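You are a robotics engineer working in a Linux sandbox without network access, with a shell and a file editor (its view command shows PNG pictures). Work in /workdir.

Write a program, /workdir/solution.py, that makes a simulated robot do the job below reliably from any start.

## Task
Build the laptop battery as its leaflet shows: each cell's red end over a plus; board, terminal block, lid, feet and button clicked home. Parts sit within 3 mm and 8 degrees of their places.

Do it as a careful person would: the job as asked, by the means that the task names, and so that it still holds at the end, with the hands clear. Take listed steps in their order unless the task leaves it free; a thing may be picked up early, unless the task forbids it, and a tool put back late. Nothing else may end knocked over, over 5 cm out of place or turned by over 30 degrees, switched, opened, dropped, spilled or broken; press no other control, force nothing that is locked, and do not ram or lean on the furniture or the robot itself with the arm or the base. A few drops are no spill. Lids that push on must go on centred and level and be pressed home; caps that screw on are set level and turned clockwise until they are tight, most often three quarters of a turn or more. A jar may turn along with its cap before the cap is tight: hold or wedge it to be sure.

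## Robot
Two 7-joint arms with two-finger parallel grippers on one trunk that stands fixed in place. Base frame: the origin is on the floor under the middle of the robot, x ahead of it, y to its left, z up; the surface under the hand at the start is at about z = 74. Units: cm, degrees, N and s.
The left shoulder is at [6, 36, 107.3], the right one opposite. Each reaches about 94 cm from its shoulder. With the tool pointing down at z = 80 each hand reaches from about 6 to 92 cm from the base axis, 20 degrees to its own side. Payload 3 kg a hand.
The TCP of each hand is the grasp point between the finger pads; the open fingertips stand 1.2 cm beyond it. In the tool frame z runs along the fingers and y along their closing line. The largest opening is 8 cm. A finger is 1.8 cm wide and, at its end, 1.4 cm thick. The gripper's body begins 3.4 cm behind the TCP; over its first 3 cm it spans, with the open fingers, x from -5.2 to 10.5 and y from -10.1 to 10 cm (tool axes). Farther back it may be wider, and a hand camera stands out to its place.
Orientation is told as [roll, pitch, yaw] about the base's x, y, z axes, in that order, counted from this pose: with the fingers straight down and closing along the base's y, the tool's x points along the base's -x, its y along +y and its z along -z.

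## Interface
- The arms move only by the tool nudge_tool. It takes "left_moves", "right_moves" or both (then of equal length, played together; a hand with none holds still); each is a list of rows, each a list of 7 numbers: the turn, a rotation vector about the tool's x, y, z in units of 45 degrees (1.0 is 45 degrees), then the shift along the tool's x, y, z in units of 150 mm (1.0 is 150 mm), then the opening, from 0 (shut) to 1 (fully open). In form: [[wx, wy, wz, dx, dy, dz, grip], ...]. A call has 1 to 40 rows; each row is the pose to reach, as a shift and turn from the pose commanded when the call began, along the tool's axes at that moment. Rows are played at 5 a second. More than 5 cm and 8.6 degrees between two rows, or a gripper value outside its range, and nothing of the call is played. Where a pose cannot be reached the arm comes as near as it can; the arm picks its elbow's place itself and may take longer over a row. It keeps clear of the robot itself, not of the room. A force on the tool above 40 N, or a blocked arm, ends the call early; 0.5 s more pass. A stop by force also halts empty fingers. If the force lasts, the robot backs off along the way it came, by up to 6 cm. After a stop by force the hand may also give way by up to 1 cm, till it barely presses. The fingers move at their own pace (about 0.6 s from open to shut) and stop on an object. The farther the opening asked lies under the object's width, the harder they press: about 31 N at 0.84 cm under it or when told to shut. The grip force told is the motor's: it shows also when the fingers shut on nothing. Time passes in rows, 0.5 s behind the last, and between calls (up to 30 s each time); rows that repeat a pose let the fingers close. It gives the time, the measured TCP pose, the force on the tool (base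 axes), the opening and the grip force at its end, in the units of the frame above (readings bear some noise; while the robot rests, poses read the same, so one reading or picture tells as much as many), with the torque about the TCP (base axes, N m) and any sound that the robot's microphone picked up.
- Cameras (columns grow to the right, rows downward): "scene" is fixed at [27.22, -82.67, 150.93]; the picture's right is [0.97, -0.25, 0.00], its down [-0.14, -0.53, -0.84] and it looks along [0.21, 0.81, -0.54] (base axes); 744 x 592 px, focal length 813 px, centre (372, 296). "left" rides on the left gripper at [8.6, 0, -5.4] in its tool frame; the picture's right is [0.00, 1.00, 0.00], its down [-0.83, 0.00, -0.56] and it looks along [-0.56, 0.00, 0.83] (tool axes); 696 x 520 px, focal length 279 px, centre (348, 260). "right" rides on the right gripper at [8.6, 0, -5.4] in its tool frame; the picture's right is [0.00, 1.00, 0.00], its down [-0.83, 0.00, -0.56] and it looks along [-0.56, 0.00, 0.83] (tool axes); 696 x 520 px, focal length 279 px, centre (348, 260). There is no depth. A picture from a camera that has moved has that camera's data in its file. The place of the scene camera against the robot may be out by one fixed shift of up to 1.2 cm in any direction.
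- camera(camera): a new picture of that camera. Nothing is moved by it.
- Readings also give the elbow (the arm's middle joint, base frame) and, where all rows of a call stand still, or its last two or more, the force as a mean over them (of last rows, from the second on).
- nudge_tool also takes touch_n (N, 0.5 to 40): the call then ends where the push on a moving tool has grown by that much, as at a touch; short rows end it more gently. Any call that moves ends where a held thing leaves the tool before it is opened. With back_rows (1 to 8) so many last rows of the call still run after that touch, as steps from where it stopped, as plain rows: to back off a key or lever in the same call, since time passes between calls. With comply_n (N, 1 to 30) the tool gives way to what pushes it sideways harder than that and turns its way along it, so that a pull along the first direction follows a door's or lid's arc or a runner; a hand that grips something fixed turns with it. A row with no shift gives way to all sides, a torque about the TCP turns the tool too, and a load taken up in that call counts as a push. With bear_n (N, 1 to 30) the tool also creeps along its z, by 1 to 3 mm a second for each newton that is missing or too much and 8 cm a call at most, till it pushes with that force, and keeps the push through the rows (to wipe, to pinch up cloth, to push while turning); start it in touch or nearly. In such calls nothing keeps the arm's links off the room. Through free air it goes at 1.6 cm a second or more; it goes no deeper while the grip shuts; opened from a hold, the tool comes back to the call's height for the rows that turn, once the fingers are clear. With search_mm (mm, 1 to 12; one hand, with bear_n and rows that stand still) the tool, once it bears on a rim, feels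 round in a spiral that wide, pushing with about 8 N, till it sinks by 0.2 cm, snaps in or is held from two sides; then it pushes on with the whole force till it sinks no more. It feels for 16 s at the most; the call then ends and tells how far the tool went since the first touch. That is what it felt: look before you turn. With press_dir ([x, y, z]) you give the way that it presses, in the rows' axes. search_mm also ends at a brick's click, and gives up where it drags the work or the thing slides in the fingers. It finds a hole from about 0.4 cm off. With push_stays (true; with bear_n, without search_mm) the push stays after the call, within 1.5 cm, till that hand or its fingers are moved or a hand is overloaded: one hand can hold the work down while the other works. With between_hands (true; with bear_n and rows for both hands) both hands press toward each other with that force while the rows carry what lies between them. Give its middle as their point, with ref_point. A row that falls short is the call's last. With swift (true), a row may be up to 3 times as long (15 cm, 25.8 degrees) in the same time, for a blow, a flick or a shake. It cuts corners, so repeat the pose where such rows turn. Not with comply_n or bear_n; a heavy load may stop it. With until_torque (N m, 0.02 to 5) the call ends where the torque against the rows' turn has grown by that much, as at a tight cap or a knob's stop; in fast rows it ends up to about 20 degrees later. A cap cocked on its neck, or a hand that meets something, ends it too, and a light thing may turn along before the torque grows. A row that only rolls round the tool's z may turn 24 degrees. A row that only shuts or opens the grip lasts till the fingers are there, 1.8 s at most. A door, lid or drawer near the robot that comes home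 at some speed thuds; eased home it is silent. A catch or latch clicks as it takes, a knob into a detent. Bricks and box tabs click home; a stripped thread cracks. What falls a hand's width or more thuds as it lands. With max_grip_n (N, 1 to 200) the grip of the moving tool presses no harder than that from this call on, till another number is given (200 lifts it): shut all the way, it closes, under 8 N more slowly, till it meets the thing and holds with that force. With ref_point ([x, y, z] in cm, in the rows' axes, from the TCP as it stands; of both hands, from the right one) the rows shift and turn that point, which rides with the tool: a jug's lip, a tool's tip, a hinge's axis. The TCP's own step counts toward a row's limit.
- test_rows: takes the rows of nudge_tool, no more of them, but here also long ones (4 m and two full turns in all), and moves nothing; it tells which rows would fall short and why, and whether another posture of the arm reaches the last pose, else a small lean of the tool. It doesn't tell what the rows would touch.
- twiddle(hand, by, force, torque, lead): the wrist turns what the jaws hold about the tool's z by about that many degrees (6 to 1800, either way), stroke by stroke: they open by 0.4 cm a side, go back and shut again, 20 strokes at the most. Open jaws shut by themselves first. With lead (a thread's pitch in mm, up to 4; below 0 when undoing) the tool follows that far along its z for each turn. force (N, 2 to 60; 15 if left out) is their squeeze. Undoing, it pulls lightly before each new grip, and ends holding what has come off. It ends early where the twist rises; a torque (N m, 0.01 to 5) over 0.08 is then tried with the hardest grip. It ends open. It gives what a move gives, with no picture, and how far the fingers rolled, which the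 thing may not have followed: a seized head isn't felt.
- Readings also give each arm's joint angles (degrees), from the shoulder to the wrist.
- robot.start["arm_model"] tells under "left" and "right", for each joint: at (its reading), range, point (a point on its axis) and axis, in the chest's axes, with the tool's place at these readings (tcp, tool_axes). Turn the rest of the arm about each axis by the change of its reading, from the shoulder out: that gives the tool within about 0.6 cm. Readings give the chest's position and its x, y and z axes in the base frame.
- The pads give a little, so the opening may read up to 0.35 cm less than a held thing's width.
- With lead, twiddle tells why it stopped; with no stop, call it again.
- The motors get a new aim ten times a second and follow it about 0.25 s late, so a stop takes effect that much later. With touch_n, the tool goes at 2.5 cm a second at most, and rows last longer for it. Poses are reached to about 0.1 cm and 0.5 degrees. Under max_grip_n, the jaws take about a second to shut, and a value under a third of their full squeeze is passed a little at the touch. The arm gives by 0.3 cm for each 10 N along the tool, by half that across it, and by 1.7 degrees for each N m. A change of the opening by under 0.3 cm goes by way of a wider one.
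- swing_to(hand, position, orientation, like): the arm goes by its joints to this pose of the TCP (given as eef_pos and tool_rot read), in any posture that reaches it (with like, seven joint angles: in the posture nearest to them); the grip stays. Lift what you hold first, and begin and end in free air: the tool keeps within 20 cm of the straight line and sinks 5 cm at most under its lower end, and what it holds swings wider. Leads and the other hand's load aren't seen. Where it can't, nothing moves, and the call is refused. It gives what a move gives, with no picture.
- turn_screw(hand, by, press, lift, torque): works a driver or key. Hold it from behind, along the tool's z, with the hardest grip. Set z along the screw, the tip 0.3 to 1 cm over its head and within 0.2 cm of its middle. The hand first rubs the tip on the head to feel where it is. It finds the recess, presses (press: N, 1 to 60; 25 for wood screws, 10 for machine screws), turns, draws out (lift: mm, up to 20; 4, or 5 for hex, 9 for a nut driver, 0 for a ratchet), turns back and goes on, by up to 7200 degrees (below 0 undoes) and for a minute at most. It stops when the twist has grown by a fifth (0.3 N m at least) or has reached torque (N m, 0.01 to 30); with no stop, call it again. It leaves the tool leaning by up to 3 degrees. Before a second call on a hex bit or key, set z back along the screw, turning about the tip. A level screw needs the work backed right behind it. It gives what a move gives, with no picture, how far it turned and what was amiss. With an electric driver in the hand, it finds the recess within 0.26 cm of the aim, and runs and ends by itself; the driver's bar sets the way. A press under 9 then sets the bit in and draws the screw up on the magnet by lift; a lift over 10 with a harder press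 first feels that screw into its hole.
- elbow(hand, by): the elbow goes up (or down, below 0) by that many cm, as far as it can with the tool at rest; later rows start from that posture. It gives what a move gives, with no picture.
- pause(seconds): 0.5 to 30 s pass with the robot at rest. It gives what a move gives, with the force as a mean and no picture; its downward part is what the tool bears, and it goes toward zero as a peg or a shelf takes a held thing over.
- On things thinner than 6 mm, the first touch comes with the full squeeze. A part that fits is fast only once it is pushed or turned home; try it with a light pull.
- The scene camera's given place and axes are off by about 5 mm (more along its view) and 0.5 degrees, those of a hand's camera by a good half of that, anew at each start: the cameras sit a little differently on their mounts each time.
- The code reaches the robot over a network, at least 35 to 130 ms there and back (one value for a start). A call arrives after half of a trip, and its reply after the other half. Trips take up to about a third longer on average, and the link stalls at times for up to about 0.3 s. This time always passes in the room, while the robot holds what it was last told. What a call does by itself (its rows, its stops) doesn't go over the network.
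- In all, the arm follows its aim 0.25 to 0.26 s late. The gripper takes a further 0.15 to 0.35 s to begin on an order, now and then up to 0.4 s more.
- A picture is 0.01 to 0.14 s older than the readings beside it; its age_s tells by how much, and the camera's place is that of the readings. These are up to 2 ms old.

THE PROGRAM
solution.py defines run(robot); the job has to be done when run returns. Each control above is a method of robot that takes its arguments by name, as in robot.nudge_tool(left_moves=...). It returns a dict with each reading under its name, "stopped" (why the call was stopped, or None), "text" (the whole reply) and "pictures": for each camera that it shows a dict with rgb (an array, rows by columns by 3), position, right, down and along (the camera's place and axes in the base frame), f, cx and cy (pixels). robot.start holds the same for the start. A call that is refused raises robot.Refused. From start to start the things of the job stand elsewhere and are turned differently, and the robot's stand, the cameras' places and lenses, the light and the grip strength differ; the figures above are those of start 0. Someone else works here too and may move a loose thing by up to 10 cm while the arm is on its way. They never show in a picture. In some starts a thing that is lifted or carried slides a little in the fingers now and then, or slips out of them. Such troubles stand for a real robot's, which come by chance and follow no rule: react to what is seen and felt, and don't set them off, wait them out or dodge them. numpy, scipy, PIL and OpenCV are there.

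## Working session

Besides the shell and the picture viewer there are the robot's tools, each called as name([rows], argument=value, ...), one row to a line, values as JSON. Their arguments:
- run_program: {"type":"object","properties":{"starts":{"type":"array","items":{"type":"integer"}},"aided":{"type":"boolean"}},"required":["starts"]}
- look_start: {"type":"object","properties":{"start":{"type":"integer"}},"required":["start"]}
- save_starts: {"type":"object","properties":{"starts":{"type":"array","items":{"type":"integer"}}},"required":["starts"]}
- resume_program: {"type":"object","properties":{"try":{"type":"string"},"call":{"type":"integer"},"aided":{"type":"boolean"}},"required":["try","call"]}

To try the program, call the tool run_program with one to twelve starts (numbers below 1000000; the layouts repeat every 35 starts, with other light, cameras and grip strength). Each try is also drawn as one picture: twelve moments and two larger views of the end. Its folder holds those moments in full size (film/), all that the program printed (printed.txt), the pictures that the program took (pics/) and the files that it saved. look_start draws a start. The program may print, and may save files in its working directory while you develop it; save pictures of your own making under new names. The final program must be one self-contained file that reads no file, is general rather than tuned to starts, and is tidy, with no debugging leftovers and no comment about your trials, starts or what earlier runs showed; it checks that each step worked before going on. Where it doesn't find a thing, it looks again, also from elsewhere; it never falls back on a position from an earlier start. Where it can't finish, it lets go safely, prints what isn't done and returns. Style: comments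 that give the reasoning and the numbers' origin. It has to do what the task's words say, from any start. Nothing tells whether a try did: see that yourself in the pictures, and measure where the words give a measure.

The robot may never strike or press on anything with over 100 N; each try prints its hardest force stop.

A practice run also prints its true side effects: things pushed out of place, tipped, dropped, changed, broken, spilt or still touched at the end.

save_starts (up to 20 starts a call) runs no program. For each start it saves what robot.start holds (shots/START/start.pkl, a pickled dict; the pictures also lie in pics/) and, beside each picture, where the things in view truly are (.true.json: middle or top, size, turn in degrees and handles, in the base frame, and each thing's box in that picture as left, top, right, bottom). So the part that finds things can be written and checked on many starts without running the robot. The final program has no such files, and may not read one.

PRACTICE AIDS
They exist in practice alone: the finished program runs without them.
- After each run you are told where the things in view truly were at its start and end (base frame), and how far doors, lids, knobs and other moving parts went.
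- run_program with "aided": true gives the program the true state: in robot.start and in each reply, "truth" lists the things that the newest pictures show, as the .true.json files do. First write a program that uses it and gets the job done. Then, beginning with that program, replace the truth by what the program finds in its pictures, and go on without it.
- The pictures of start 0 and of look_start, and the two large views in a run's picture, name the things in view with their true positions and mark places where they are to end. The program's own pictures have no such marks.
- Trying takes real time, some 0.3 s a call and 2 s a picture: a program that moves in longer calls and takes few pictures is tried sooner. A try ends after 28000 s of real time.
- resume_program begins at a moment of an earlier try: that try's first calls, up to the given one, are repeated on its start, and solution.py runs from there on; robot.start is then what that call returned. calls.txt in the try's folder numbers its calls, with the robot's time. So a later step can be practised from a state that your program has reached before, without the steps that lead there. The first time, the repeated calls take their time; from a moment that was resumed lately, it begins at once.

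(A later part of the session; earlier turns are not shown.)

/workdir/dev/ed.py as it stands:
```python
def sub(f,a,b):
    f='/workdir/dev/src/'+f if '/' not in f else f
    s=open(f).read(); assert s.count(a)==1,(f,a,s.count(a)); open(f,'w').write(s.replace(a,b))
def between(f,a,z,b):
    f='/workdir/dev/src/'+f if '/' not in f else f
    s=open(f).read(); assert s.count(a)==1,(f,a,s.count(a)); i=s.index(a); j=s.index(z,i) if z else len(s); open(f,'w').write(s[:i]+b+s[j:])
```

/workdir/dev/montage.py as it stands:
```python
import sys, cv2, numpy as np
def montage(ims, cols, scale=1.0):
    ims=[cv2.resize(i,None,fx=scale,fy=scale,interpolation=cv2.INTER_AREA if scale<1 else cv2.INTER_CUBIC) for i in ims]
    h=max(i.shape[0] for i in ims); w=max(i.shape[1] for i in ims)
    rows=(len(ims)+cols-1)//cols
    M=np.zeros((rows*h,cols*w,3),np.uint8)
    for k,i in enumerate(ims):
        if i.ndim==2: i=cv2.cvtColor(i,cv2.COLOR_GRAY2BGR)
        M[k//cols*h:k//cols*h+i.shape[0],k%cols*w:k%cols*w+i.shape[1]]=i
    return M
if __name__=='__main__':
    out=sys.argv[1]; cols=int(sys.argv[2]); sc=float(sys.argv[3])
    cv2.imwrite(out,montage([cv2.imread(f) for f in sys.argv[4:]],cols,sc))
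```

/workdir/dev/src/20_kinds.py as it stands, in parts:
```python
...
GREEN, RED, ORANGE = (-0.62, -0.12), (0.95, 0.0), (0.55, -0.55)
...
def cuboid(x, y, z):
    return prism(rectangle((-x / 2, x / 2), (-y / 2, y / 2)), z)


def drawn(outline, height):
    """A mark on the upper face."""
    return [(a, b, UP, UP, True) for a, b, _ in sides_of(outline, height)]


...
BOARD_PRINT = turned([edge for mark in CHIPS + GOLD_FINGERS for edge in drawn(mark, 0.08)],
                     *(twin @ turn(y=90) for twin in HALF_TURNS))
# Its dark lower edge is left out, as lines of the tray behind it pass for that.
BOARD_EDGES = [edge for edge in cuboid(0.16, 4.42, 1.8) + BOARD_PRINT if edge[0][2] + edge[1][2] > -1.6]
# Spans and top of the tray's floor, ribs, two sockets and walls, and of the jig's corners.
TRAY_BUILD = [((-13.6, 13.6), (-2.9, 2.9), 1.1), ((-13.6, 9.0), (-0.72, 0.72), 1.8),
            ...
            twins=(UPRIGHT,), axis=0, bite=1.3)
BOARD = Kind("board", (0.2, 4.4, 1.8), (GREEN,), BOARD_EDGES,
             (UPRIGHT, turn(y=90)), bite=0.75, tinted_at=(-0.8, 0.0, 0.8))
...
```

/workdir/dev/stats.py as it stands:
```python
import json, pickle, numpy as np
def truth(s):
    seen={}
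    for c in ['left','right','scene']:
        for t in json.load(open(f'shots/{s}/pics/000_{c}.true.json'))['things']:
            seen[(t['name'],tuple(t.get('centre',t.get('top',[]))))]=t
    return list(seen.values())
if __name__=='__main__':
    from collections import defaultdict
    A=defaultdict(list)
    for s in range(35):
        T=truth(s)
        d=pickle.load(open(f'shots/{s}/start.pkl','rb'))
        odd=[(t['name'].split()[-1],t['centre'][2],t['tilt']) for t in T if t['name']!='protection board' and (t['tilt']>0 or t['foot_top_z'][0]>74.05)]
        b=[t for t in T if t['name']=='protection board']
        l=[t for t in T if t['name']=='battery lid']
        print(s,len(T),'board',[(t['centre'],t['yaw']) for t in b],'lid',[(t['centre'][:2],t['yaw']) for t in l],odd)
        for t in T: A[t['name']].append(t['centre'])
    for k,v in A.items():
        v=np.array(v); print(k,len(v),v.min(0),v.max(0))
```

```bash
cd /workdir && cat dev/src/80_planner.py; cat dev/harness.py dev/inject.py mk lg
```

```text
# ---------------------------------------------------------------------------
# Planning grips, ways and viewpoints
# ---------------------------------------------------------------------------

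HEADROOM = 1.1         # things are carried low, so that one that slips out does not fall far
PITCHES = (0, 10, -10, 18, -18, 25, -25, -31, 33, 42, 51)  # beyond these the hand meets the table
SHARES = (0, 0.13, -0.13, 0.25, -0.25, 0.36, -0.36, 0.45, -0.45)  # of a thing's length, off its middle
GAPES = ((1.4, 0.0), (0.8, 0.4), (0.4, 1.5))  # opening beyond the thing's width, and its cost
ELBOW_ROOM = 13.8      # the elbow stands out 12.6 from its middle, whose place is foreseen within 0.7
SWIVELS = (-20, -45, -65, -80, 0, 25)


@dataclass(eq=False)
class Grip:
    tool: np.ndarray       # the tool's pose in the part's frame
    closing: tuple = None  # the part's direction that ends up along the closing line, if it is pinched
    middle: tuple = None   # a point of the part that ends up midway between the pads
    width: float = 0.0
    opening: float = 0.0
    spare: float = 0.0     # by how much it may be shallower
    cost: float = 0.0
    exact: bool = False    # whether it is good enough to build the part in

    def pinched(self, pose):
        """The part's pose in the tool's frame once the jaws have centred it and turned it into line."""
        in_line = turn(*swing(pose[:3, :3] @ self.closing, (0, 1, 0))) @ pose
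        return shift(y=-carry(in_line, self.middle)[1]) @ in_line

    @cached_property
    def holding(self):
        """The tool's pose in the part's frame after that."""
        return inv(self.pinched(inv(self.tool)))


@dataclass
class Plan:
    part: Part
    grip: Grip
    cost: float
    goal: np.ndarray       # the part's pose when it is let go
    seat: Seat = None      # without one, it is only set down to be gripped anew


@dataclass
class Route:
    joints: np.ndarray     # the posture to start in
    way: list              # the poses to pass
    step: float            # the length of a row


def lowest(solids):
    return min(middle[2, 3] - abs(middle[2, :3]) @ half for middle, half in solids)


def underside(tool, load):
    return lowest([*finger_boxes(tool, FULL_OPENING), *body_boxes(tool), *load])


def uprightness(kind, pose):
    return max((pose @ twin)[2, 2] for twin in kind.twins)


@cache
def biting(pitch, depth):
    """The tool whose pads reach this deep below the origin, with the part below it centred there."""
    pads = carry(tool_pose((0, 0, 0), 0, pitch), PAD)
    rise = -pads[:, 2].min() - depth
    return tool_pose((-pads[pads[:, 2] + rise < 0, 0].mean(), 0, rise), 0, pitch)


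def pinches(kind, posture):
    """Ways to pinch, from above, a thing of this kind that rests in this posture."""
    disc = kind.axis is not None and abs(posture[2, kind.axis]) > 0.5
    upright = uprightness(kind, posture) > 0.5
    for yaw in range(0, 360, 15 if disc else 90):
        frame = turn(z=yaw)
        length, width, height = (2 * kind.extent(posture, axis) for axis in frame[:3, :3].T)
        closing = np.argmax(abs(frame[:3, 1] @ posture[:3, :3]))
        if width > FULL_OPENING - 1:
            continue
        proper = closing in kind.pinch and upright
        # Pads that end above the middle of a round thing would squeeze it out.
        least = height / 2 + 0.15 if kind.axis not in (None, closing) and not disc else min(0.28, height / 2)
        shares = (0,) if disc or closing == kind.axis else SHARES
        # Closing fingers turn a slim thing into line, so they need not start in line with it.
        skews = (0, 12, -12, 25, -25, 38, -38) if length > 1.9 * width < 4 else (0,)
        skews = (0, 10, -10) if closing == kind.axis else skews
        rolls = (0, 15, -15) if kind is CELL and proper else (0,)
        for pitch, share, skew, roll in itertools.product(PITCHES, shares, skews, rolls):
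            depth = min(kind.bite + 0.005 * abs(pitch) + (0 if proper else 0.2), height - 0.04)
            depth = max(depth, min(least, height - 0.04))
            tool = (frame @ turn(x=roll) @ shift(share * length, 0, height / 2) @ turn(z=skew)
                    @ biting(pitch, round(depth, 2)))
            cost = (abs(pitch) / 12 + 6 * abs(share) + abs(skew) / 6 + abs(roll) / 10
                    + (kind.pinch.index(closing) if proper and not disc else 0))
            exact = (proper and not skew and not roll and abs(pitch) <= 25
                     and abs(share) <= (0.25 if length > 4 else 0))
            # A fallen board cannot be stood up on the table, so it goes straight to its slot.
            exact |= kind is BOARD and not upright and closing in kind.pinch
            angle = np.radians(abs(skew))
            opening = (width + 2 * FINGER_HALF * np.sin(angle)) / np.cos(angle)
            across = (inv(posture) @ frame @ turn(x=roll))[:3, 1]
            yield Grip(inv(posture) @ tool, across, (0, 0, 0), width, opening, max(depth - least, 0), cost, exact)


def socket_grips():
    """Near the leaflet the wide hand has no room across the lid, but it can hold the button's socket."""
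    for yaw in (90, -90):
        tool = tool_pose(np.add(SOCKET_AT, (TIP - 0.05) * UP), yaw)  # the fingertips rest on the lid
        yield Grip(tool, tool[:3, 1], SOCKET_AT, SOCKET_LENGTH, SOCKET_LENGTH, 0.0, 5.0, True)


@cache
def grip_table(kind, face):
    grips = [*pinches(kind, inv(QUARTER_TURNS[face])), *(socket_grips() if kind is LID else ())]
    return sorted(grips, key=lambda grip: grip.cost)


@cache
def rightings(kind, face):
    """Grips that stand the thing more upright, with the postures in which it is let go and settles."""
    posture, found = inv(QUARTER_TURNS[face]), []
    for grip, side in itertools.product(grip_table(kind, face), (-1, 1)):
        settled = posture @ turn(*grip.closing * side * 90)
        if uprightness(kind, settled) < uprightness(kind, posture) + 0.5:
            continue
        # Over the table the hand can barely tip by 90 degrees. The thing falls the rest of the way,
        # safely so from a quarter of the lean at which it would topple back.
        lack = np.degrees(np.arctan2(kind.extent(posture), kind.extent(settled))) / 4
        for angle in (90, 90 - lack):
            held = posture @ turn(*grip.closing * side * angle)
            tool = shift(z=kind.extent(held)) @ held @ grip.holding
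            if lowest(body_boxes(tool)) > 0.11 and lowest(finger_boxes(tool, grip.width)) > 0.03:
                found.append((grip, held, settled))
                break
    return found


def needs_righting(part):
    return uprightness(part.kind, levelled(part.pose)) < 0.5 and part.kind is not BOARD


class Planner:
    def __init__(self, arm, bench):
        self.arm, self.bench = arm, bench
        self.shunned = []          # poses of the tool that have led to trouble
        # A place from where any turn of the hand is free: before the tray, at an easy reach.
        self.hub = carry(bench.frame, (0, -6, 17))
        outward = (self.hub - arm.shoulder) * [1, 1, 0]
        self.hub += unit(outward) * (np.clip(norm(outward), 46, 60) - norm(outward))

    def body(self, tool):
        return body_boxes(tool) + [self.arm.wrist_box(tool)]

    def airy(self, tool, opening, load=(), margin=0.3):
        """Whether the hand gets there and keeps off the wall and the leaflet."""
        solids = [*self.body(tool), *finger_boxes(tool, opening), *load]
        return self.arm.reaches(tool) and gaps(solids, self.bench.tall).min() > margin

    def body_fits(self, tool, opening, things):
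        if any(norm(difference(tool, other) / (3, 3, 3, 12, 12, 12)) < 1 for other in self.shunned):
            return False
        return self.airy(tool, opening) and gaps(self.body(tool), [self.bench.table, *things]).min() > 0.1

    def fingers_fit(self, tool, opening, things):
        fingers = finger_boxes(tool, opening)
        return (lowest(fingers) > self.bench.frame[2, 3] - 0.03
                and gaps(fingers + finger_boxes(tool, opening + 0.3), things).min() > 0.02)

    def hover(self, tool, load=(), extra=0.0):
        """The pose right above this one from which the hand and its load can travel."""
        return shift(z=max(0.0, self.bench.top() + HEADROOM + extra - underside(tool, load))) @ tool

    def effort(self, start, goal):
        """A small cost for turning the wrist, and more near its stops, where the elbow swings out."""
        turning = self.arm.coordinates(start)[6] - self.arm.coordinates(goal)[6]
        return abs(turning) / 360 + ramp(abs(self.arm.twist(goal)), 115, 150)

    def with_room(self, part, grip, things):
        """The grip as deep and as wide open as there is room for, or None."""
        # A part that is propped up a little can also be gripped as if it lay level.
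        level = levelled(part.pose)
        for frame in (part.pose, level)[:1 + (3 < norm(difference(level, part.pose)[3:]) < 25)]:
            tool = frame @ grip.tool
            if not (self.body_fits(tool, grip.opening + 0.4, [part.solid, *things])
                    and self.airy(shift(z=4) @ tool, grip.opening)):
                continue
            for lift, (extra, cost) in itertools.product(np.linspace(0, grip.spare, 2 + int(grip.spare / 0.2)), GAPES):
                lifted, opening = shift(z=lift) @ tool, min(grip.opening + extra, FULL_OPENING)
                if self.fingers_fit(lifted, opening, things + self.bench.tall):
                    return replace(grip, tool=inv(part.pose) @ lifted, opening=opening,
                                   cost=grip.cost + cost + 8 * lift)
        return None

    def drop_at(self, seat, tool):
        """How far above its seat the part stays when the fingers come down on the rim."""
        rim = {TRAY: TRAY_RIM, LID: LID_TOP}[seat.host] - (1.0 if seat.kind is LID else 0.0)
        tips = lowest(finger_boxes(tool, 2 * seat.kind.extent(self.bench.seat_pose(seat), tool[:3, 1])))
        return max(0.0, self.bench.hosts[seat.host][2, 3] + rim + 0.06 - tips)

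    def seat_fits(self, seat, tool, width, things):
        """Whether the hand, holding the part like this, gets it far enough into its seat."""
        drop = self.drop_at(seat, tool)
        tool = shift(z=drop) @ tool
        neighbours = [other.solid for other in self.bench.built.values() if other.kind is not LID]
        return (drop < seat.fall and self.body_fits(tool, width + 0.5, things)
                and gaps(finger_boxes(tool, width), [self.bench.table, *neighbours]).min() > -0.15)

    def to_seat(self, part, seat, things):
        """The best plan that takes the part straight to its seat, or None."""
        best = None
        goals = [self.bench.seat_pose(seat) @ twin for twin in part.kind.twins]
        for grip in grip_table(part.kind, face_up(part.pose)):
            if best and grip.cost >= best.cost:
                break
            from_above = [goal for goal in goals if grip.exact and (goal @ grip.tool)[2, 2] < -0.7]
            grip = from_above and self.with_room(part, grip, things)
            for goal in from_above if grip else ():
                start, tool = part.pose @ grip.tool, goal @ grip.tool
                cost = grip.cost + self.effort(self.arm.aim, start) + self.effort(start, tool)
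                if not (best and cost >= best.cost) and self.seat_fits(seat, tool, grip.width, things):
                    best = Plan(part, grip, cost, goal, seat)
        return best

    def free_spots(self, part, things):
        """Places on the bare table, roomy and in easy reach, the best first."""
        bench = self.bench
        spots = plane_grid(bench.frame, (bench.left + 20, bench.right), (bench.near + 7, 20), 1.5).reshape(-1, 3)
        room = gaps([(shift(*spot + 0.3 * UP), np.zeros(3)) for spot in spots],
                    [bench.under_leaflet, *things]).min(1) - min(max(part.kind.half), 3.5)
        reach = norm((spots - self.arm.shoulder)[:, :2], axis=1)
        worth = np.minimum(room, 4) - norm(spots - part.place, axis=1) / 30 - ramp(abs(reach - 54), 12, 26) * 4
        chosen = []
        for index in np.argsort(-worth):
            if room[index] > 0 and len(chosen) < 10 and all(norm(spots[index] - spot) > 4 for spot in chosen):
                chosen.append(spots[index])
        return chosen

    def rest_fits(self, part, tool, width, things):
        """Whether the hand can let the part go here."""
        return (gaps([part.solid], things).min() > 0.5 and self.body_fits(tool, width + 1, things)
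                and self.fingers_fit(tool, width + 0.4, things))

    def promising(self, part, seat, things):
        """Whether the job can go on once the part rests like this."""
        if part.kind is not seat.kind:
            return True
        if needs_righting(part):
            return any(self.with_room(part, grip, things) for grip, *_ in rightings(part.kind, face_up(part.pose)))
        return self.to_seat(part, seat, things) is not None

    def to_table(self, part, seat, things):
        """A plan that sets the part down where it can be gripped better, more upright if need be."""
        kind, face = part.kind, face_up(part.pose)
        posture, spots, hopeless = inv(QUARTER_TURNS[face]), self.free_spots(part, things), set()
        yaws = yaw_of(part.pose @ inv(posture)) + np.array(sorted(range(-150, 181, 30), key=abs))
        as_it_lies = [(grip, posture, posture) for grip in grip_table(kind, face)]
        for ways in (rightings(kind, face) if needs_righting(part) else [], as_it_lies):
            ways = ((self.with_room(part, grip, things), postures) for grip, *postures in ways)
            for grip, postures in itertools.islice((way for way in ways if way[0]), 8):
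                options = [[shift(*spot + kind.extent(posture) * UP) @ turn(z=yaw) @ posture for posture in postures]
                           for spot, yaw in itertools.product(spots, yaws)]
                for goal, settled in sorted(options, key=lambda option: self.arm.strained(option[0] @ grip.holding)):
                    if (settled.tobytes() not in hopeless
                            and self.rest_fits(Part(kind, goal), goal @ grip.holding, grip.width, things)):
                        if self.promising(Part(kind, settled), seat, things):
                            return Plan(part, grip, grip.cost, goal)
                        hopeless.add(settled.tobytes())
        return None

    def drawn_out(self, part, _seat, things):
        """A plan that draws the part over the table, under the shut fingertips, to where it can be gripped."""
        kind, face = part.kind, face_up(part.pose)
        if kind.axis is not None and abs(part.pose[2, kind.axis]) < 0.7:
            return None  # it would roll away
        top = shift(*part.place + kind.extent(levelled(part.pose)) * UP)
        tools = [top @ turn(z=yaw) @ biting(pitch, 0.01)
                 for pitch in (0, 25, -25, 42) for yaw in sorted(range(-180, 180, 30), key=abs)]
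        for distance, yaw in itertools.product((6, 10, 3, 14, 1.5), range(0, 360, 15)):
            way = [shift(*carry(turn(z=yaw), (along, 0, 0))) for along in np.linspace(0, distance, 8)]
            moved = Part(kind, way[-1] @ part.pose)
            room = gaps([(step @ part.pose, kind.half) for step in way], things + self.bench.tall).min(1)
            if (room.min() < min(room[0], 0) - 0.15 or not self.bench.on_table(corners(moved.solid)).all()
                    or not any(self.with_room(moved, grip, things) for grip in grip_table(kind, face)[:200])):
                continue
            for tool in tools:
                if all(self.body_fits(step @ tool, 0, things) and self.fingers_fit(shift(z=0.1) @ step @ tool, 0, things)
                       for step in (shift(z=4), *way)):
                    return Plan(part, Grip(inv(part.pose) @ tool), distance, moved.pose)
        return None

    def ways(self, start, goal, held):
        """(poses to pass, step) for ways on which the hand and its load are free, roomy ones first."""
        def detour(tool, share, lean, rise):
            c = self.arm.coordinates(tool)
            place = c[:3] + share * (self.hub - c[:3]) + rise * UP
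            return shift(*place) @ turn(*lean * c[3:6]) @ turn(z=c[6]) @ FINGERS_DOWN

        def passable(tool, margin):
            # The ends may be tight, so the margin grows with the distance from them.
            away = min(norm(difference(end, tool) * [1, 1, 1, 0.1, 0.1, 0.1]) for end in (start, goal))
            load = [(tool @ held.pose, held.kind.half)] if held else []
            return away < 0.5 or (self.airy(tool, self.arm.opening, load, margin * min(away / 10, 1))
                                  and underside(tool, load) > top + HEADROOM / 3)

        top = self.bench.top()
        detours = [(), [(0.3, 1, 0)], [(0, 1, 6)], [(0.6, 0.5, 0)], [(1, 0, 0)],
                   [(0.3, 1, 0), (1, 0, 0)], [(0, 1, 9), (1, 0, 0)]]
        # At speed the arm cuts corners and needs more room.
        for margin, step in ((1.8, 2.5 if held else 4.0), (0.3, 1.5)):
            for out, back in sorted(itertools.product(range(len(detours)), repeat=2), key=sum):
                way = [start, *(detour(start, *stop) for stop in detours[out]),
                       *(detour(goal, *stop) for stop in detours[back][::-1]), goal]
                if all(passable(tool, margin) for tool in self.arm.path(way)):
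                    yield way, step

    def followable(self, joints, way):
        """Whether the arm follows this way with its joints in range and its links off the wall."""
        def room(joints):
            _, hinges, _ = self.arm.chain(joints)
            elbow, wrist = carry(inv(self.bench.frame), hinges[3:5])[:, 0] - self.bench.left
            low, high = self.arm.ranges.T
            # Past a swivel of 100 degrees the shoulder is about to flip over.
            angle = min(*(joints - low), *(high - joints), 100 - abs(joints[2]))
            return min(elbow - ELBOW_ROOM, wrist - 7.5, (angle - 4) / 20)

        least = min(room(joints) - 0.3, 0.0)
        for tool in self.arm.path(way):
            joints = self.arm.towards(joints, tool)
            if room(joints) < least:
                return False
        return True

    def route(self, start, postures, goal, landing, held):
        """A route, from one of these postures, to a goal from which the hand can go on to land."""
        for way, step in itertools.islice(self.ways(start, goal, held), 6):
            for joints in postures:
                if self.followable(joints, [*way, landing]):
                    return Route(joints, way[1:], step)
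        return None

    def viewpoints(self, place, offset, yaws):
        """Free poses from which the camera sees this place, as nearly from this offset as can be."""
        inward = unit((self.hub - place - offset) * [1, 1, 0])
        for aside, yaw, pitch in itertools.product(range(0, 30, 3), yaws, (12, 0, 25)):
            tool = tool_pose((0, 0, 0), yaw, pitch)
            tool = shift(*place + offset + aside * inward - carry(tool, CAMERA_AT)) @ tool
            ahead = carry(inv(tool), place) - CAMERA_AT
            in_view = -0.05 < -ahead[0] / ahead[2] < 1.0 and abs(ahead[1]) < 0.8 * ahead[2]
            if in_view and self.airy(tool, FULL_OPENING, margin=2.0):
                yield tool




# ======================= practice harness (not part of the final program) =======================
import json as _json, time as _time, traceback as _tb, builtins as _bi
np.set_printoptions(suppress=True, linewidth=200)
_LOG = open('log.txt', 'w'); _META = open('views.jsonl', 'w'); _T0=_time.time()
def dbg(*a): _bi.print(*[np.round(x,2) if isinstance(x,(np.ndarray,float)) else x for x in a], file=_LOG, flush=True)
def print(*a): _bi.print(*a); dbg('PRINT',*a)
def _near(r):
    ro, pi, ya = r['left_tool_rot']; T = shift(*r['left_eef_pos']) @ turn(z=ya) @ turn(y=pi) @ turn(x=ro) @ FINGERS_DOWN
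    ts = [(norm(np.array(t['centre']) - place_of(T)), i, t) for i, t in enumerate(r.get('truth') or [])]
    if not ts or min(ts)[0] > 2.5: return ''
    t = min(ts)[2]
    return '| %s %s tilt %s' % (t['name'][-5:], np.round(carry(inv(T), t['centre']), 1), t['tilt'])
class _Spy:
    def __init__(s, robot):
        s._r = robot; s.start = robot.start; s.Refused = robot.Refused; s.last = robot.start; s.n = 0; s.pics = 0; s.truth = robot.start.get('truth')
    def __getattr__(s, name):
        f = getattr(s._r, name)
        def call(**kw):
            r = f(**kw); s.n += 1
            if name == 'camera':
                s.truth = r.get('truth'); p = r['pictures'][kw['camera']]
                _META.write(_json.dumps(dict(n=s.n, cam=kw['camera'], pos=s.last['left_eef_pos'], rot=s.last['left_tool_rot'], w=s.last['left_width'], truth=s.truth)) + '\n'); _META.flush()
                dbg('  . %d pic %d' % (s.n, s.pics)); s.pics += 1
            elif name == 'test_rows': dbg('  . %d test' % s.n, r['text'][:150])
            else:
                s.last = r
                extra = {k: v for k, v in r.items() if not k.startswith(('left_', 'right_', 'chest', 'stop', 'left joints', 'right joints')) and k not in ('text', 'truth', 'pictures', 'time_s')}
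                dbg('  . %d t%.0f' % (s.n, r['time_s']), {k: np.round(v).tolist() if k == 'like' else v for k, v in kw.items() if not k.endswith(('moves','_dir','tion'))} or '', r['left_eef_pos'], r['left_tool_rot'], 'F', r['left_contact_force'], 'w', r['left_width'], 'q', [round(q) for q in r['left_joint angles']], 'e', round(r['left_elbow'][1]), (r['stopped'] or '')[8:100], extra or '', _near(r))
            return r
        return call
_explore = Scout.explore
def _ex(self):
    try: _explore(self)
    finally:
        if self.bench: np.savez('cal.npz', tray=self.bench.frame, mount=self.camera.mount, tone=self.camera.table_tone)
Scout.explore = _ex
_look = Scout.look
def _lk(self):
    v = _look(self)
    if SPY.truth and self.bench:
        for t in SPY.truth:
            c = np.array(t['centre'])
            if norm((c - place_of(v.tool))[:2]) < 2.6: dbg('     truth', t['name'], c, 'uvz', carry(inv(self.bench.frame), c), 'yaw', t['yaw'], 'tilt', t['tilt'], 'tool', carry(inv(v.tool), c), 'held', place_of(self.held.pose) if self.held else '')
    return v
Scout.look = _lk
_run = run
def run(robot):
    global SPY
    SPY = _Spy(robot)
    try: _run(SPY)
    except BaseException:
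        dbg(_tb.format_exc()); raise
    finally: dbg('REAL', round(_time.time()-_T0), 'cpu', round(_time.process_time()))


# ---- practice only: lets parts fall on purpose to exercise the recovery ----
_INJ = dict(rng=None, left=None, dropped={})
_P = {'contact plate': 0.25, 'cell': 0.2, 'board': 0.5, 'terminal block': 0.5, 'lid': 0.4, 'foot': 0.3, 'button': 0.5}
_pick, _play, _head = Builder.pick, Arm.play, Builder.head_for
def _ipick(self, part, grip):
    if _INJ['rng'] is None: _INJ['rng'] = np.random.default_rng(int(abs(self.camera.table_tone[0]) * 1e6) % 100000)
    r = _INJ['rng']; _INJ['left'] = None
    _pick(self, part, grip)
    if r.random() < _P[part.kind.name] * 0.3 ** _INJ['dropped'].get(part.kind.name, 0): _INJ['left'] = (part.kind.name, r.random())
def _iplay(self, poses, trust=0.4, **options):
    if _INJ['left'] is None or options or self.opening > 0: return _play(self, poses, trust, **options)
    name, share = _INJ['left']; _INJ['left'] = None
    _INJ['dropped'][name] = _INJ['dropped'].get(name, 0) + 1
    k = int(share * (len(poses) - 2)); rows = self.rows(poses[:k + 1])['left_moves']
    rows += [list(rows[-1])]
    for row in rows[-3:]: row[6] = min(1.0, (self.width + 0.6) / 8)
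    dbg('INJECT', name, share)
    self.robot.nudge_tool(left_moves=rows)
    self.reply = self.robot.nudge_tool(left_moves=[[0.0] * 7] * 2)
    self.aim = self.pose
    return 'the held thing left the tool'
Builder.pick, Arm.play = _ipick, _iplay
#!/bin/sh
cd /workdir; cat dev/src/*.py $1 dev/harness.py > solution.py; python -m pyflakes solution.py 2>/dev/null; python -c "import ast;ast.parse(open('solution.py').read())"
#!/bin/sh
# lg RUN START FROM TO : log lines between two call numbers
awk -v a=$3 -v b=$4 '/^  \. /{n=$2+0} n>=a && n<=b' runs/$1_start$2/log.txt | grep -v '^     truth' | grep -v ' pic [0-9]*$' | sed -E 's/ q \[[^]]*\] e -?[0-9]+//; s/in row [0-9]+ \(left hand\): //; s/the force on the tool changed by as much as was asked/TOUCH/; s/; the com[a-z ]*//; s/\{.touch_n.: ([0-9.]*)\}/T\1/; s/, / /g' | cut -c1-${5:-150}
```

```bash
cd /workdir && cat dev/ed.py dev/t_held.py dev/load.py dev/sum.py; ls runs | tail -30
```

```text
def sub(f,a,b):
    f='/workdir/dev/src/'+f if '/' not in f else f
    s=open(f).read(); assert s.count(a)==1,(f,a,s.count(a)); open(f,'w').write(s.replace(a,b))
def between(f,a,z,b):
    f='/workdir/dev/src/'+f if '/' not in f else f
    s=open(f).read(); assert s.count(a)==1,(f,a,s.count(a)); i=s.index(a); j=s.index(z,i) if z else len(s); open(f,'w').write(s[:i]+b+s[j:])
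exec(open('dev/load.py').read())
import re
name=sys.argv[1]; kind=KINDS[name]; ims=[]
for run in sorted(glob.glob('runs/01[3-9]_*')):
    if not os.path.exists(run+'/cal.npz'): continue
    pics=[];close=None;w0=0;cases=[]
    for l in open(run+'/log.txt'):
        if ' pic ' in l: pics.append(int(l.split()[-1]))
        m=re.search(r'(\[[-\d., ]+\]) (\[[-\d., ]+\]) F .* w ([\d.]+)',l)
        if m:
            w=float(m[3])
            if w<w0-0.3 and w>0.1: r,p,y=eval(m[2]); close=(shift(*eval(m[1]))@turn(z=y)@turn(y=p)@turn(x=r)@FINGERS_DOWN,pics[-1] if pics else 0)
            w0=w
        if l.startswith('HELD '+kind.name): cases.append((*close,pics[-1]))
    for tool,k0,k1 in cases[:3]:
        tray,(v0,v)=load(run,[k0,k1])
        def tr(v,p): 
            ts=[t for t in v.truth if t['name'].endswith(name)]
            return min(ts,key=lambda t:norm(np.array(t['centre'])-p)) if ts else None
        t0,t1=tr(v0,place_of(tool)),tr(v,place_of(v.tool))
        if not t0 or not t1 or t0['tilt']>4: continue
        g=true_pose(t0)[1]; g=fit(kind,g,[v0],lying_slack(kind,g,.15,.03,.3,2)).pose
        h=inv(tool)@g; ax=np.argmax(abs(h[1,:3])); cl=np.eye(3)[ax]*np.sign(h[1,ax])
        held=Part(kind,Grip(None,cl,(0,0,0)).pinched(h)); pose=v.tool@held.pose
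        T=carry(inv(v.tool),t1['centre']); out=''
        for sl,pv,re_ in ((.07,5,(12,8,5)),(.36,10,(24,12,8,5))):
            q=fit(kind,pose,[v],held_slack(held,sl,pv),reaches=re_); P=inv(v.tool)@q.pose
            out+=' | %5.2f %5.2f t%3.0f s%.2f'%(*(place_of(P)-T)[::2],np.degrees(np.arcsin(q.pose[:3,2]@unit(v.tool[:3,0]*[1,1,0]))),q.support)
            if sl==.07: ims.append(overlay(v,kind,q.pose,size=300))
        print(run[5:].replace('_start',':'),k1,'prior %5.2f %5.2f'%tuple((held.place-T)[::2]),'true tilt %2d'%t1['tilt'],out)
cv2.imwrite('out/a.png',montage(ims[-12:],4))
import glob, json, sys, os, pickle, time
sys.path.insert(0,'/workdir/dev')
from montage import montage
from stats import truth
for _f in sorted(glob.glob('/workdir/dev/src/*.py')): exec(compile(open(_f).read(),_f,'exec'))
def load(run,which=None):
    cal=np.load(run+'/cal.npz'); meta=[json.loads(l) for l in open(run+'/views.jsonl')]
    meta=[m for m in meta if m['cam']=='left']
    files=sorted((f for f in glob.glob(run+'/pics/*_left.png') if not f.endswith('/000_left.png')),key=lambda f:int(os.path.basename(f).split('_')[0]))
    V=[]; cam=Camera(cal['mount'])
    for k,(f,m) in enumerate(zip(files,meta)):
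        if which is not None and k not in which: continue
        p=json.load(open(f[:-3]+'json')); p['rgb']=cv2.imread(f)[...,::-1]
        r,pi,y=m['rot']; tool=shift(*m['pos'])@turn(z=y)@turn(y=pi)@turn(x=r)@FINGERS_DOWN
        v=View(p,tool,m['w'],cam); v.raw=np.ascontiguousarray(p['rgb'][...,::-1]); v.truth=m['truth']; v.k=k; V.append(v)
    cam.table_tone=cal['tone'] if 'tone' in cal else table_tone(V[:6],cal['tray'])
    return cal['tray'],V
def start_of(run): return int(run.split('start')[-1])
SURVEYS=sorted(glob.glob('/workdir/runs/009_*')+glob.glob('/workdir/runs/010_*'),key=start_of)

KINDS={'cell':CELL,'plate':PLATE,'board':BOARD,'block':BLOCK,'lid':LID,'foot':FOOT,'button':BUTTON}
def true_pose(t):
    k=KINDS[t['name'].split()[-1]]; P=shift(*t['centre'])@turn(z=t['yaw'])
    if k is LID: P=P@shift(z=-0.25)
    return k,P
def overlay(v,kind,pose,r=None,size=200,gam=0.7,others=()):
    c=v.project(place_of(pose)); r=r or max(25,1.25*abs(v.project(corners((pose,kind.half)))-c).max()); sc=size/2/r
    M=np.array([[sc,0,size/2-sc*c[0]],[0,sc,size/2-sc*c[1]]])
    im=cv2.warpAffine(v.raw,M,(size,size),flags=cv2.INTER_CUBIC); im=(255*(im/255.)**gam).astype(np.uint8)
    for P,col in [(o,(255,255,0)) for o in others]+[(pose,(255,0,255))]:
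        for q in v.project(carry(P,outline_in(v,kind,P,())[0])):
            q=(M@np.r_[q,1]).round().astype(int)
            if 0<=q.min() and q.max()<size: im[q[1],q[0]]=col
    return im
def old_shots(r):
    S=pickle.load(open(f'runs/{r}_start0/shots.pkl','rb')); tray,V=load('runs/009_start0',range(6)); out=[]
    for p in S:
        m=p['reading']; r_,pi,y=m['left_tool_rot']; tool=shift(*m['left_eef_pos'])@turn(z=y)@turn(y=pi)@turn(x=r_)@FINGERS_DOWN
        v=View(p,tool,m['left_width'],V[0].camera); v.raw=np.ascontiguousarray(p['rgb'][...,::-1]); v.tag=p['tag']; v.truth=p['reply'].get('truth'); out.append(v)
    return tray,out
def dbg(*a): pass

np.set_printoptions(precision=2,suppress=True,linewidth=170)
def bench_of(run,nbuilt=0):
    tray,V=load(run,range(20)); b=Bench(V[:8],tray); b.find_fixtures(b.sweep(V))
    for s in SEATS[:nbuilt]:
        b.built[s]=Part(s.kind,b.seat_pose(s))
        if s.kind is LID: b.hosts[LID]=b.seat_pose(s)
    b.covered=nbuilt>=12
    return b
def pics_before(run,word):
    out=[];k=None
    for l in open(run+'/log.txt'):
        if ' pic ' in l: k=int(l.split()[-1])
        if l.startswith(word): out.append((k,l.strip()))
    return out
import sys,re
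run,st=sys.argv[1:3]; a,b=(int(x) for x in (sys.argv[3:5] or (0,1e9)))
n=0;pic=0
for l in open(f'runs/{run}_start{st}/log.txt'):
    l=re.sub(r'\s+',' ',l).replace('[ ','[').replace(' ]',']').replace('contact ','').replace('terminal ','')
    if l.startswith(' . '):
        n=int(l.split()[1])
        if ' pic ' in l: pic=int(l.split()[-1])
        if not re.search('limit|blocked|leant|pop|thud|left the tool',l): continue
        l=re.sub(r' q \[[^]]*\]| F \[[^]]*\]|in row \d+ \(left hand\): |; the com[a-z ]*|\(the readings[a-z ]*','',l)
    elif l.startswith('THERE'):
        w=l.split(); s,t=float(w[-3]),float(w[-2]); d=[float(x) for x in l.split('[')[1].split(']')[0].split()]
        if w[-1]=='True' and s*min(1,max(0,(t-.05)/.4))>.3 and (d[0]**2+d[1]**2+d[2]**2)**.5<.29: continue
    elif not l.startswith(('PLAN','PRINT','EXAM','INJECT','MARK','REAL','Trace')): continue
    if a<=n<=b: print(n,'p%d'%pic,l[:150])
013_start13
013_start17
013_start2
013_start25
013_start3
013_start5
013_start6
013_start7
013_start9
014_start0
014_start11
014_start2
015_start21
015_start5
015_start8
016_start21
016_start5
016_start8
017_start10
017_start17
017_start18
017_start19
017_start20
017_start22
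017_start25
017_start29
017_start31
017_start34
017_start6
017_start8
```

```bash
cd /workdir && export OMP_NUM_THREADS=1 && python - <<'E'
exec(open('dev/ed.py').read())
between('20_kinds.py',"# Its dark lower edge is left out","# Spans and top","")
sub('20_kinds.py','(GREEN,), BOARD_EDGES,','(GREEN,), cuboid(0.16, 4.42, 1.8) + BOARD_PRINT,')
E
time python dev/t_held.py board
```

```text
013:1 66 prior  0.07 -0.02 true tilt  0  |  0.07 -0.02 t -2 s0.56 |  0.06 -0.02 t -2 s0.57
013:11 56 prior  0.08  0.05 true tilt  1  |  0.05  0.03 t -1 s0.55 |  0.03  0.05 t -2 s0.54
013:12 91 prior  0.00  0.06 true tilt  1  |  0.04  0.04 t -5 s0.52 |  0.03  0.04 t -6 s0.51
013:13 71 prior  0.04  0.04 true tilt  2  |  0.07  0.03 t -4 s0.55 |  0.07  0.03 t -4 s0.55
013:2 71 prior  0.04 -0.01 true tilt  3  |  0.06 -0.06 t  6 s0.49 |  0.11 -0.10 t  6 s0.51
013:3 71 prior -0.00  0.04 true tilt  1  |  0.02  0.04 t -0 s0.57 |  0.02  0.04 t  0 s0.58
013:5 72 prior  0.01  0.02 true tilt  0  |  0.02  0.01 t -1 s0.59 |  0.03  0.00 t -1 s0.61
013:6 75 prior  0.00 -0.03 true tilt  1  |  0.04 -0.09 t  1 s0.56 |  0.06 -0.10 t  1 s0.57
013:7 61 prior  0.05 -0.01 true tilt  1  |  0.06 -0.00 t -0 s0.61 |  0.06  0.00 t  0 s0.60
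013:9 69 prior  0.11  0.02 true tilt  1  |  0.07 -0.02 t -4 s0.49 |  0.03  0.01 t -4 s0.49
016:21 66 prior -0.04 -0.03 true tilt  2  |  0.00 -0.05 t -2 s0.54 |  0.02 -0.06 t -2 s0.54
016:5 64 prior  0.04  0.03 true tilt  1  |  0.06  0.01 t  2 s0.64 |  0.07  0.00 t  2 s0.63
016:8 66 prior  0.01  0.03 true tilt  1  |  0.03  0.02 t -6 s0.50 |  0.02  0.03 t -7 s0.51
017:10 66 prior -0.03  0.03 true tilt  1  |  0.01 -0.01 t -1 s0.50 |  0.03 -0.02 t -1 s0.51
017:17 94 prior  0.07 -0.01 true tilt  2  |  0.05 -0.04 t  3 s0.60 |  0.06 -0.06 t  3 s0.60
017:18 80 prior  0.01  0.02 true tilt  2  |  0.06 -0.01 t  2 s0.60 |  0.09 -0.04 t  3 s0.60
017:19 64 prior -0.04  0.05 true tilt  8  |  0.00 -0.02 t  9 s0.60 |  0.05 -0.06 t 10 s0.60
017:20 67 prior  0.05  0.05 true tilt  9  |  0.04  0.01 t  9 s0.62 |  0.06  0.00 t 10 s0.61
017:20 68 prior  0.14  0.05 true tilt 14  |  0.01 -0.03 t 12 s0.55 |  0.04 -0.10 t 15 s0.57
017:22 69 prior -0.04  0.08 true tilt  9  | -0.02  0.03 t  8 s0.58 | -0.00  0.02 t  7 s0.58
017:25 84 prior -0.04  0.08 true tilt  2  | -0.02  0.07 t -2 s0.52 | -0.02  0.06 t -2 s0.51
017:29 51 prior  0.05  0.06 true tilt 13  |  0.03  0.08 t-20 s0.58 | -0.04  0.14 t-22 s0.57
017:31 79 prior -0.07  0.04 true tilt  7  | -0.00 -0.02 t -9 s0.52 |  0.03 -0.05 t -8 s0.53
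017:31 80 prior -0.04  0.03 true tilt  3  |  0.03 -0.02 t-13 s0.54 |  0.01 -0.01 t-14 s0.56
017:31 81 prior -0.05  0.03 true tilt  2  | -0.00 -0.03 t -9 s0.52 | -0.00 -0.03 t -9 s0.52
017:34 72 prior -0.01  0.02 true tilt  0  |  0.04 -0.01 t  2 s0.55 |  0.07 -0.04 t  2 s0.56
017:6 90 prior  0.10  0.00 true tilt  0  |  0.07 -0.02 t  1 s0.55 |  0.08 -0.03 t  1 s0.54
017:8 74 prior -0.05  0.02 true tilt  5  | -0.03 -0.00 t  6 s0.54 | -0.03 -0.00 t  6 s0.55
real	0m4.279s
user	0m3.875s
sys	0m0.224s
```

View /workdir/out/a.png

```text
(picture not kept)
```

```bash
cd /workdir && export OMP_NUM_THREADS=1 && grep -n "BOARD" dev/src/20_kinds.py && sed -i "s/if sl==.07: ims.append(overlay(v,kind,q.pose,size=300))/if sl==.07 and (len(sys.argv)<3 or '%s:%d'%(run[5:].replace('_start',':'),k1) in sys.argv[2:]): ims.append(overlay(v,kind,q.pose,size=300) if len(sys.argv)<3 else overlay(v,kind,q.pose,size=1200)[420:800])/; s/cv2.imwrite('out\/a.png',montage(ims\[-12:\],4))/cv2.imwrite('out\/a.png',montage(ims[-12:],4) if len(sys.argv)<3 else np.vstack(ims))/" dev/t_held.py && python dev/t_held.py board 017:31:80 016:8:66 017:34:72 >/dev/null
```

```text
114:BOARD_PRINT = turned([edge for mark in CHIPS + GOLD_FINGERS for edge in drawn(mark, 0.08)],
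133:BOARD = Kind("board", (0.2, 4.4, 1.8), (GREEN,), cuboid(0.16, 4.42, 1.8) + BOARD_PRINT,
173:         Seat(BOARD, TRAY, (10.36, 0, 2.0), 0.75, 0.45, click=True),
```

View /workdir/out/a.png

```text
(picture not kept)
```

```bash
cd /workdir && export OMP_NUM_THREADS=1 && python - <<'E'
exec(open('dev/ed.py').read())
sub('20_kinds.py','(GREEN,), cuboid(0.16, 4.42, 1.8) + BOARD_PRINT,','(GREEN,), silhouette(cuboid(0.16, 4.42, 1.8)) + BOARD_PRINT,')
sub('20_kinds.py','''def drawn(outline, height):''','''def silhouette(edges):
    """The edges of a sheet lie too close together to be told apart, so only the outer ones count."""
    return [(*edge[:4], False) for edge in edges]


def drawn(outline, height):''')
E
python dev/t_held.py board
```

```text
013:1 66 prior  0.09 -0.02 true tilt  0  |  0.07 -0.03 t -1 s0.58 |  0.06 -0.02 t -2 s0.58
013:11 56 prior  0.08  0.04 true tilt  1  |  0.06  0.02 t -0 s0.59 |  0.05  0.03 t -0 s0.59
013:12 91 prior -0.01  0.05 true tilt  1  |  0.05  0.04 t -2 s0.61 |  0.06  0.02 t -1 s0.61
013:13 71 prior  0.15  0.09 true tilt  2  |  0.08  0.01 t -5 s0.55 |  0.06  0.02 t -5 s0.55
013:2 71 prior  0.05 -0.01 true tilt  3  |  0.07 -0.06 t  6 s0.51 |  0.11 -0.04 t 11 s0.56
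013:3 71 prior -0.01  0.04 true tilt  1  |  0.01  0.05 t -0 s0.58 |  0.01  0.05 t -0 s0.58
013:5 72 prior  0.00  0.02 true tilt  0  |  0.02  0.01 t -1 s0.58 |  0.06  0.01 t  7 s0.67
013:6 75 prior  0.14  0.00 true tilt  1  |  0.06 -0.11 t  1 s0.58 |  0.06 -0.11 t  1 s0.58
013:7 61 prior  0.05  0.00 true tilt  1  |  0.06  0.00 t  0 s0.59 |  0.10 -0.00 t  9 s0.66
013:9 69 prior  0.12  0.02 true tilt  1  |  0.07 -0.01 t -1 s0.55 |  0.06  0.00 t -1 s0.55
016:21 66 prior  0.14 -0.02 true tilt  2  |  0.05 -0.08 t -1 s0.56 |  0.02 -0.06 t -1 s0.55
016:5 64 prior  0.03  0.03 true tilt  1  |  0.07  0.06 t  7 s0.67 |  0.10  0.04 t  8 s0.70
016:8 66 prior  0.14  0.02 true tilt  1  |  0.09 -0.04 t  1 s0.60 |  0.09 -0.04 t  2 s0.61
017:10 66 prior  0.13  0.06 true tilt  1  |  0.06 -0.04 t  0 s0.55 |  0.06 -0.05 t  0 s0.55
017:17 94 prior  0.19  0.03 true tilt  2  |  0.09 -0.02 t  8 s0.67 |  0.11 -0.03 t  8 s0.67
017:18 80 prior  0.18  0.04 true tilt  2  |  0.08 -0.03 t  3 s0.59 |  0.08 -0.03 t  3 s0.59
017:19 64 prior -0.04  0.05 true tilt  8  |  0.01 -0.02 t  9 s0.60 |  0.05 -0.05 t 10 s0.61
017:20 67 prior  0.02  0.06 true tilt  9  |  0.04  0.02 t 10 s0.58 |  0.09  0.04 t 15 s0.64
017:20 68 prior  0.11  0.05 true tilt 14  | -0.00 -0.02 t 12 s0.53 |  0.01 -0.04 t 13 s0.53
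017:22 69 prior -0.04  0.08 true tilt  9  | -0.03  0.05 t  6 s0.56 | -0.03  0.04 t  6 s0.57
017:25 84 prior -0.04  0.08 true tilt  2  | -0.02  0.06 t -1 s0.57 | -0.01  0.06 t -1 s0.57
017:29 51 prior  0.12  0.05 true tilt 13  |  0.04  0.05 t-11 s0.58 |  0.00  0.09 t-15 s0.57
017:31 79 prior -0.04  0.05 true tilt  7  |  0.01 -0.02 t -6 s0.61 |  0.06 -0.06 t -5 s0.63
017:31 80 prior -0.01  0.04 true tilt  3  |  0.03 -0.06 t -2 s0.58 |  0.04 -0.02 t-11 s0.55
017:31 81 prior -0.02  0.04 true tilt  2  |  0.02 -0.04 t -6 s0.57 |  0.04 -0.06 t -6 s0.57
017:34 72 prior -0.01  0.02 true tilt  0  |  0.04 -0.01 t  2 s0.62 |  0.08 -0.05 t  2 s0.64
017:6 90 prior  0.19  0.05 true tilt  0  |  0.09 -0.03 t  1 s0.56 |  0.08 -0.03 t  1 s0.57
017:8 74 prior -0.04  0.02 true tilt  5  | -0.03  0.00 t  6 s0.59 | -0.02 -0.01 t  6 s0.59
```

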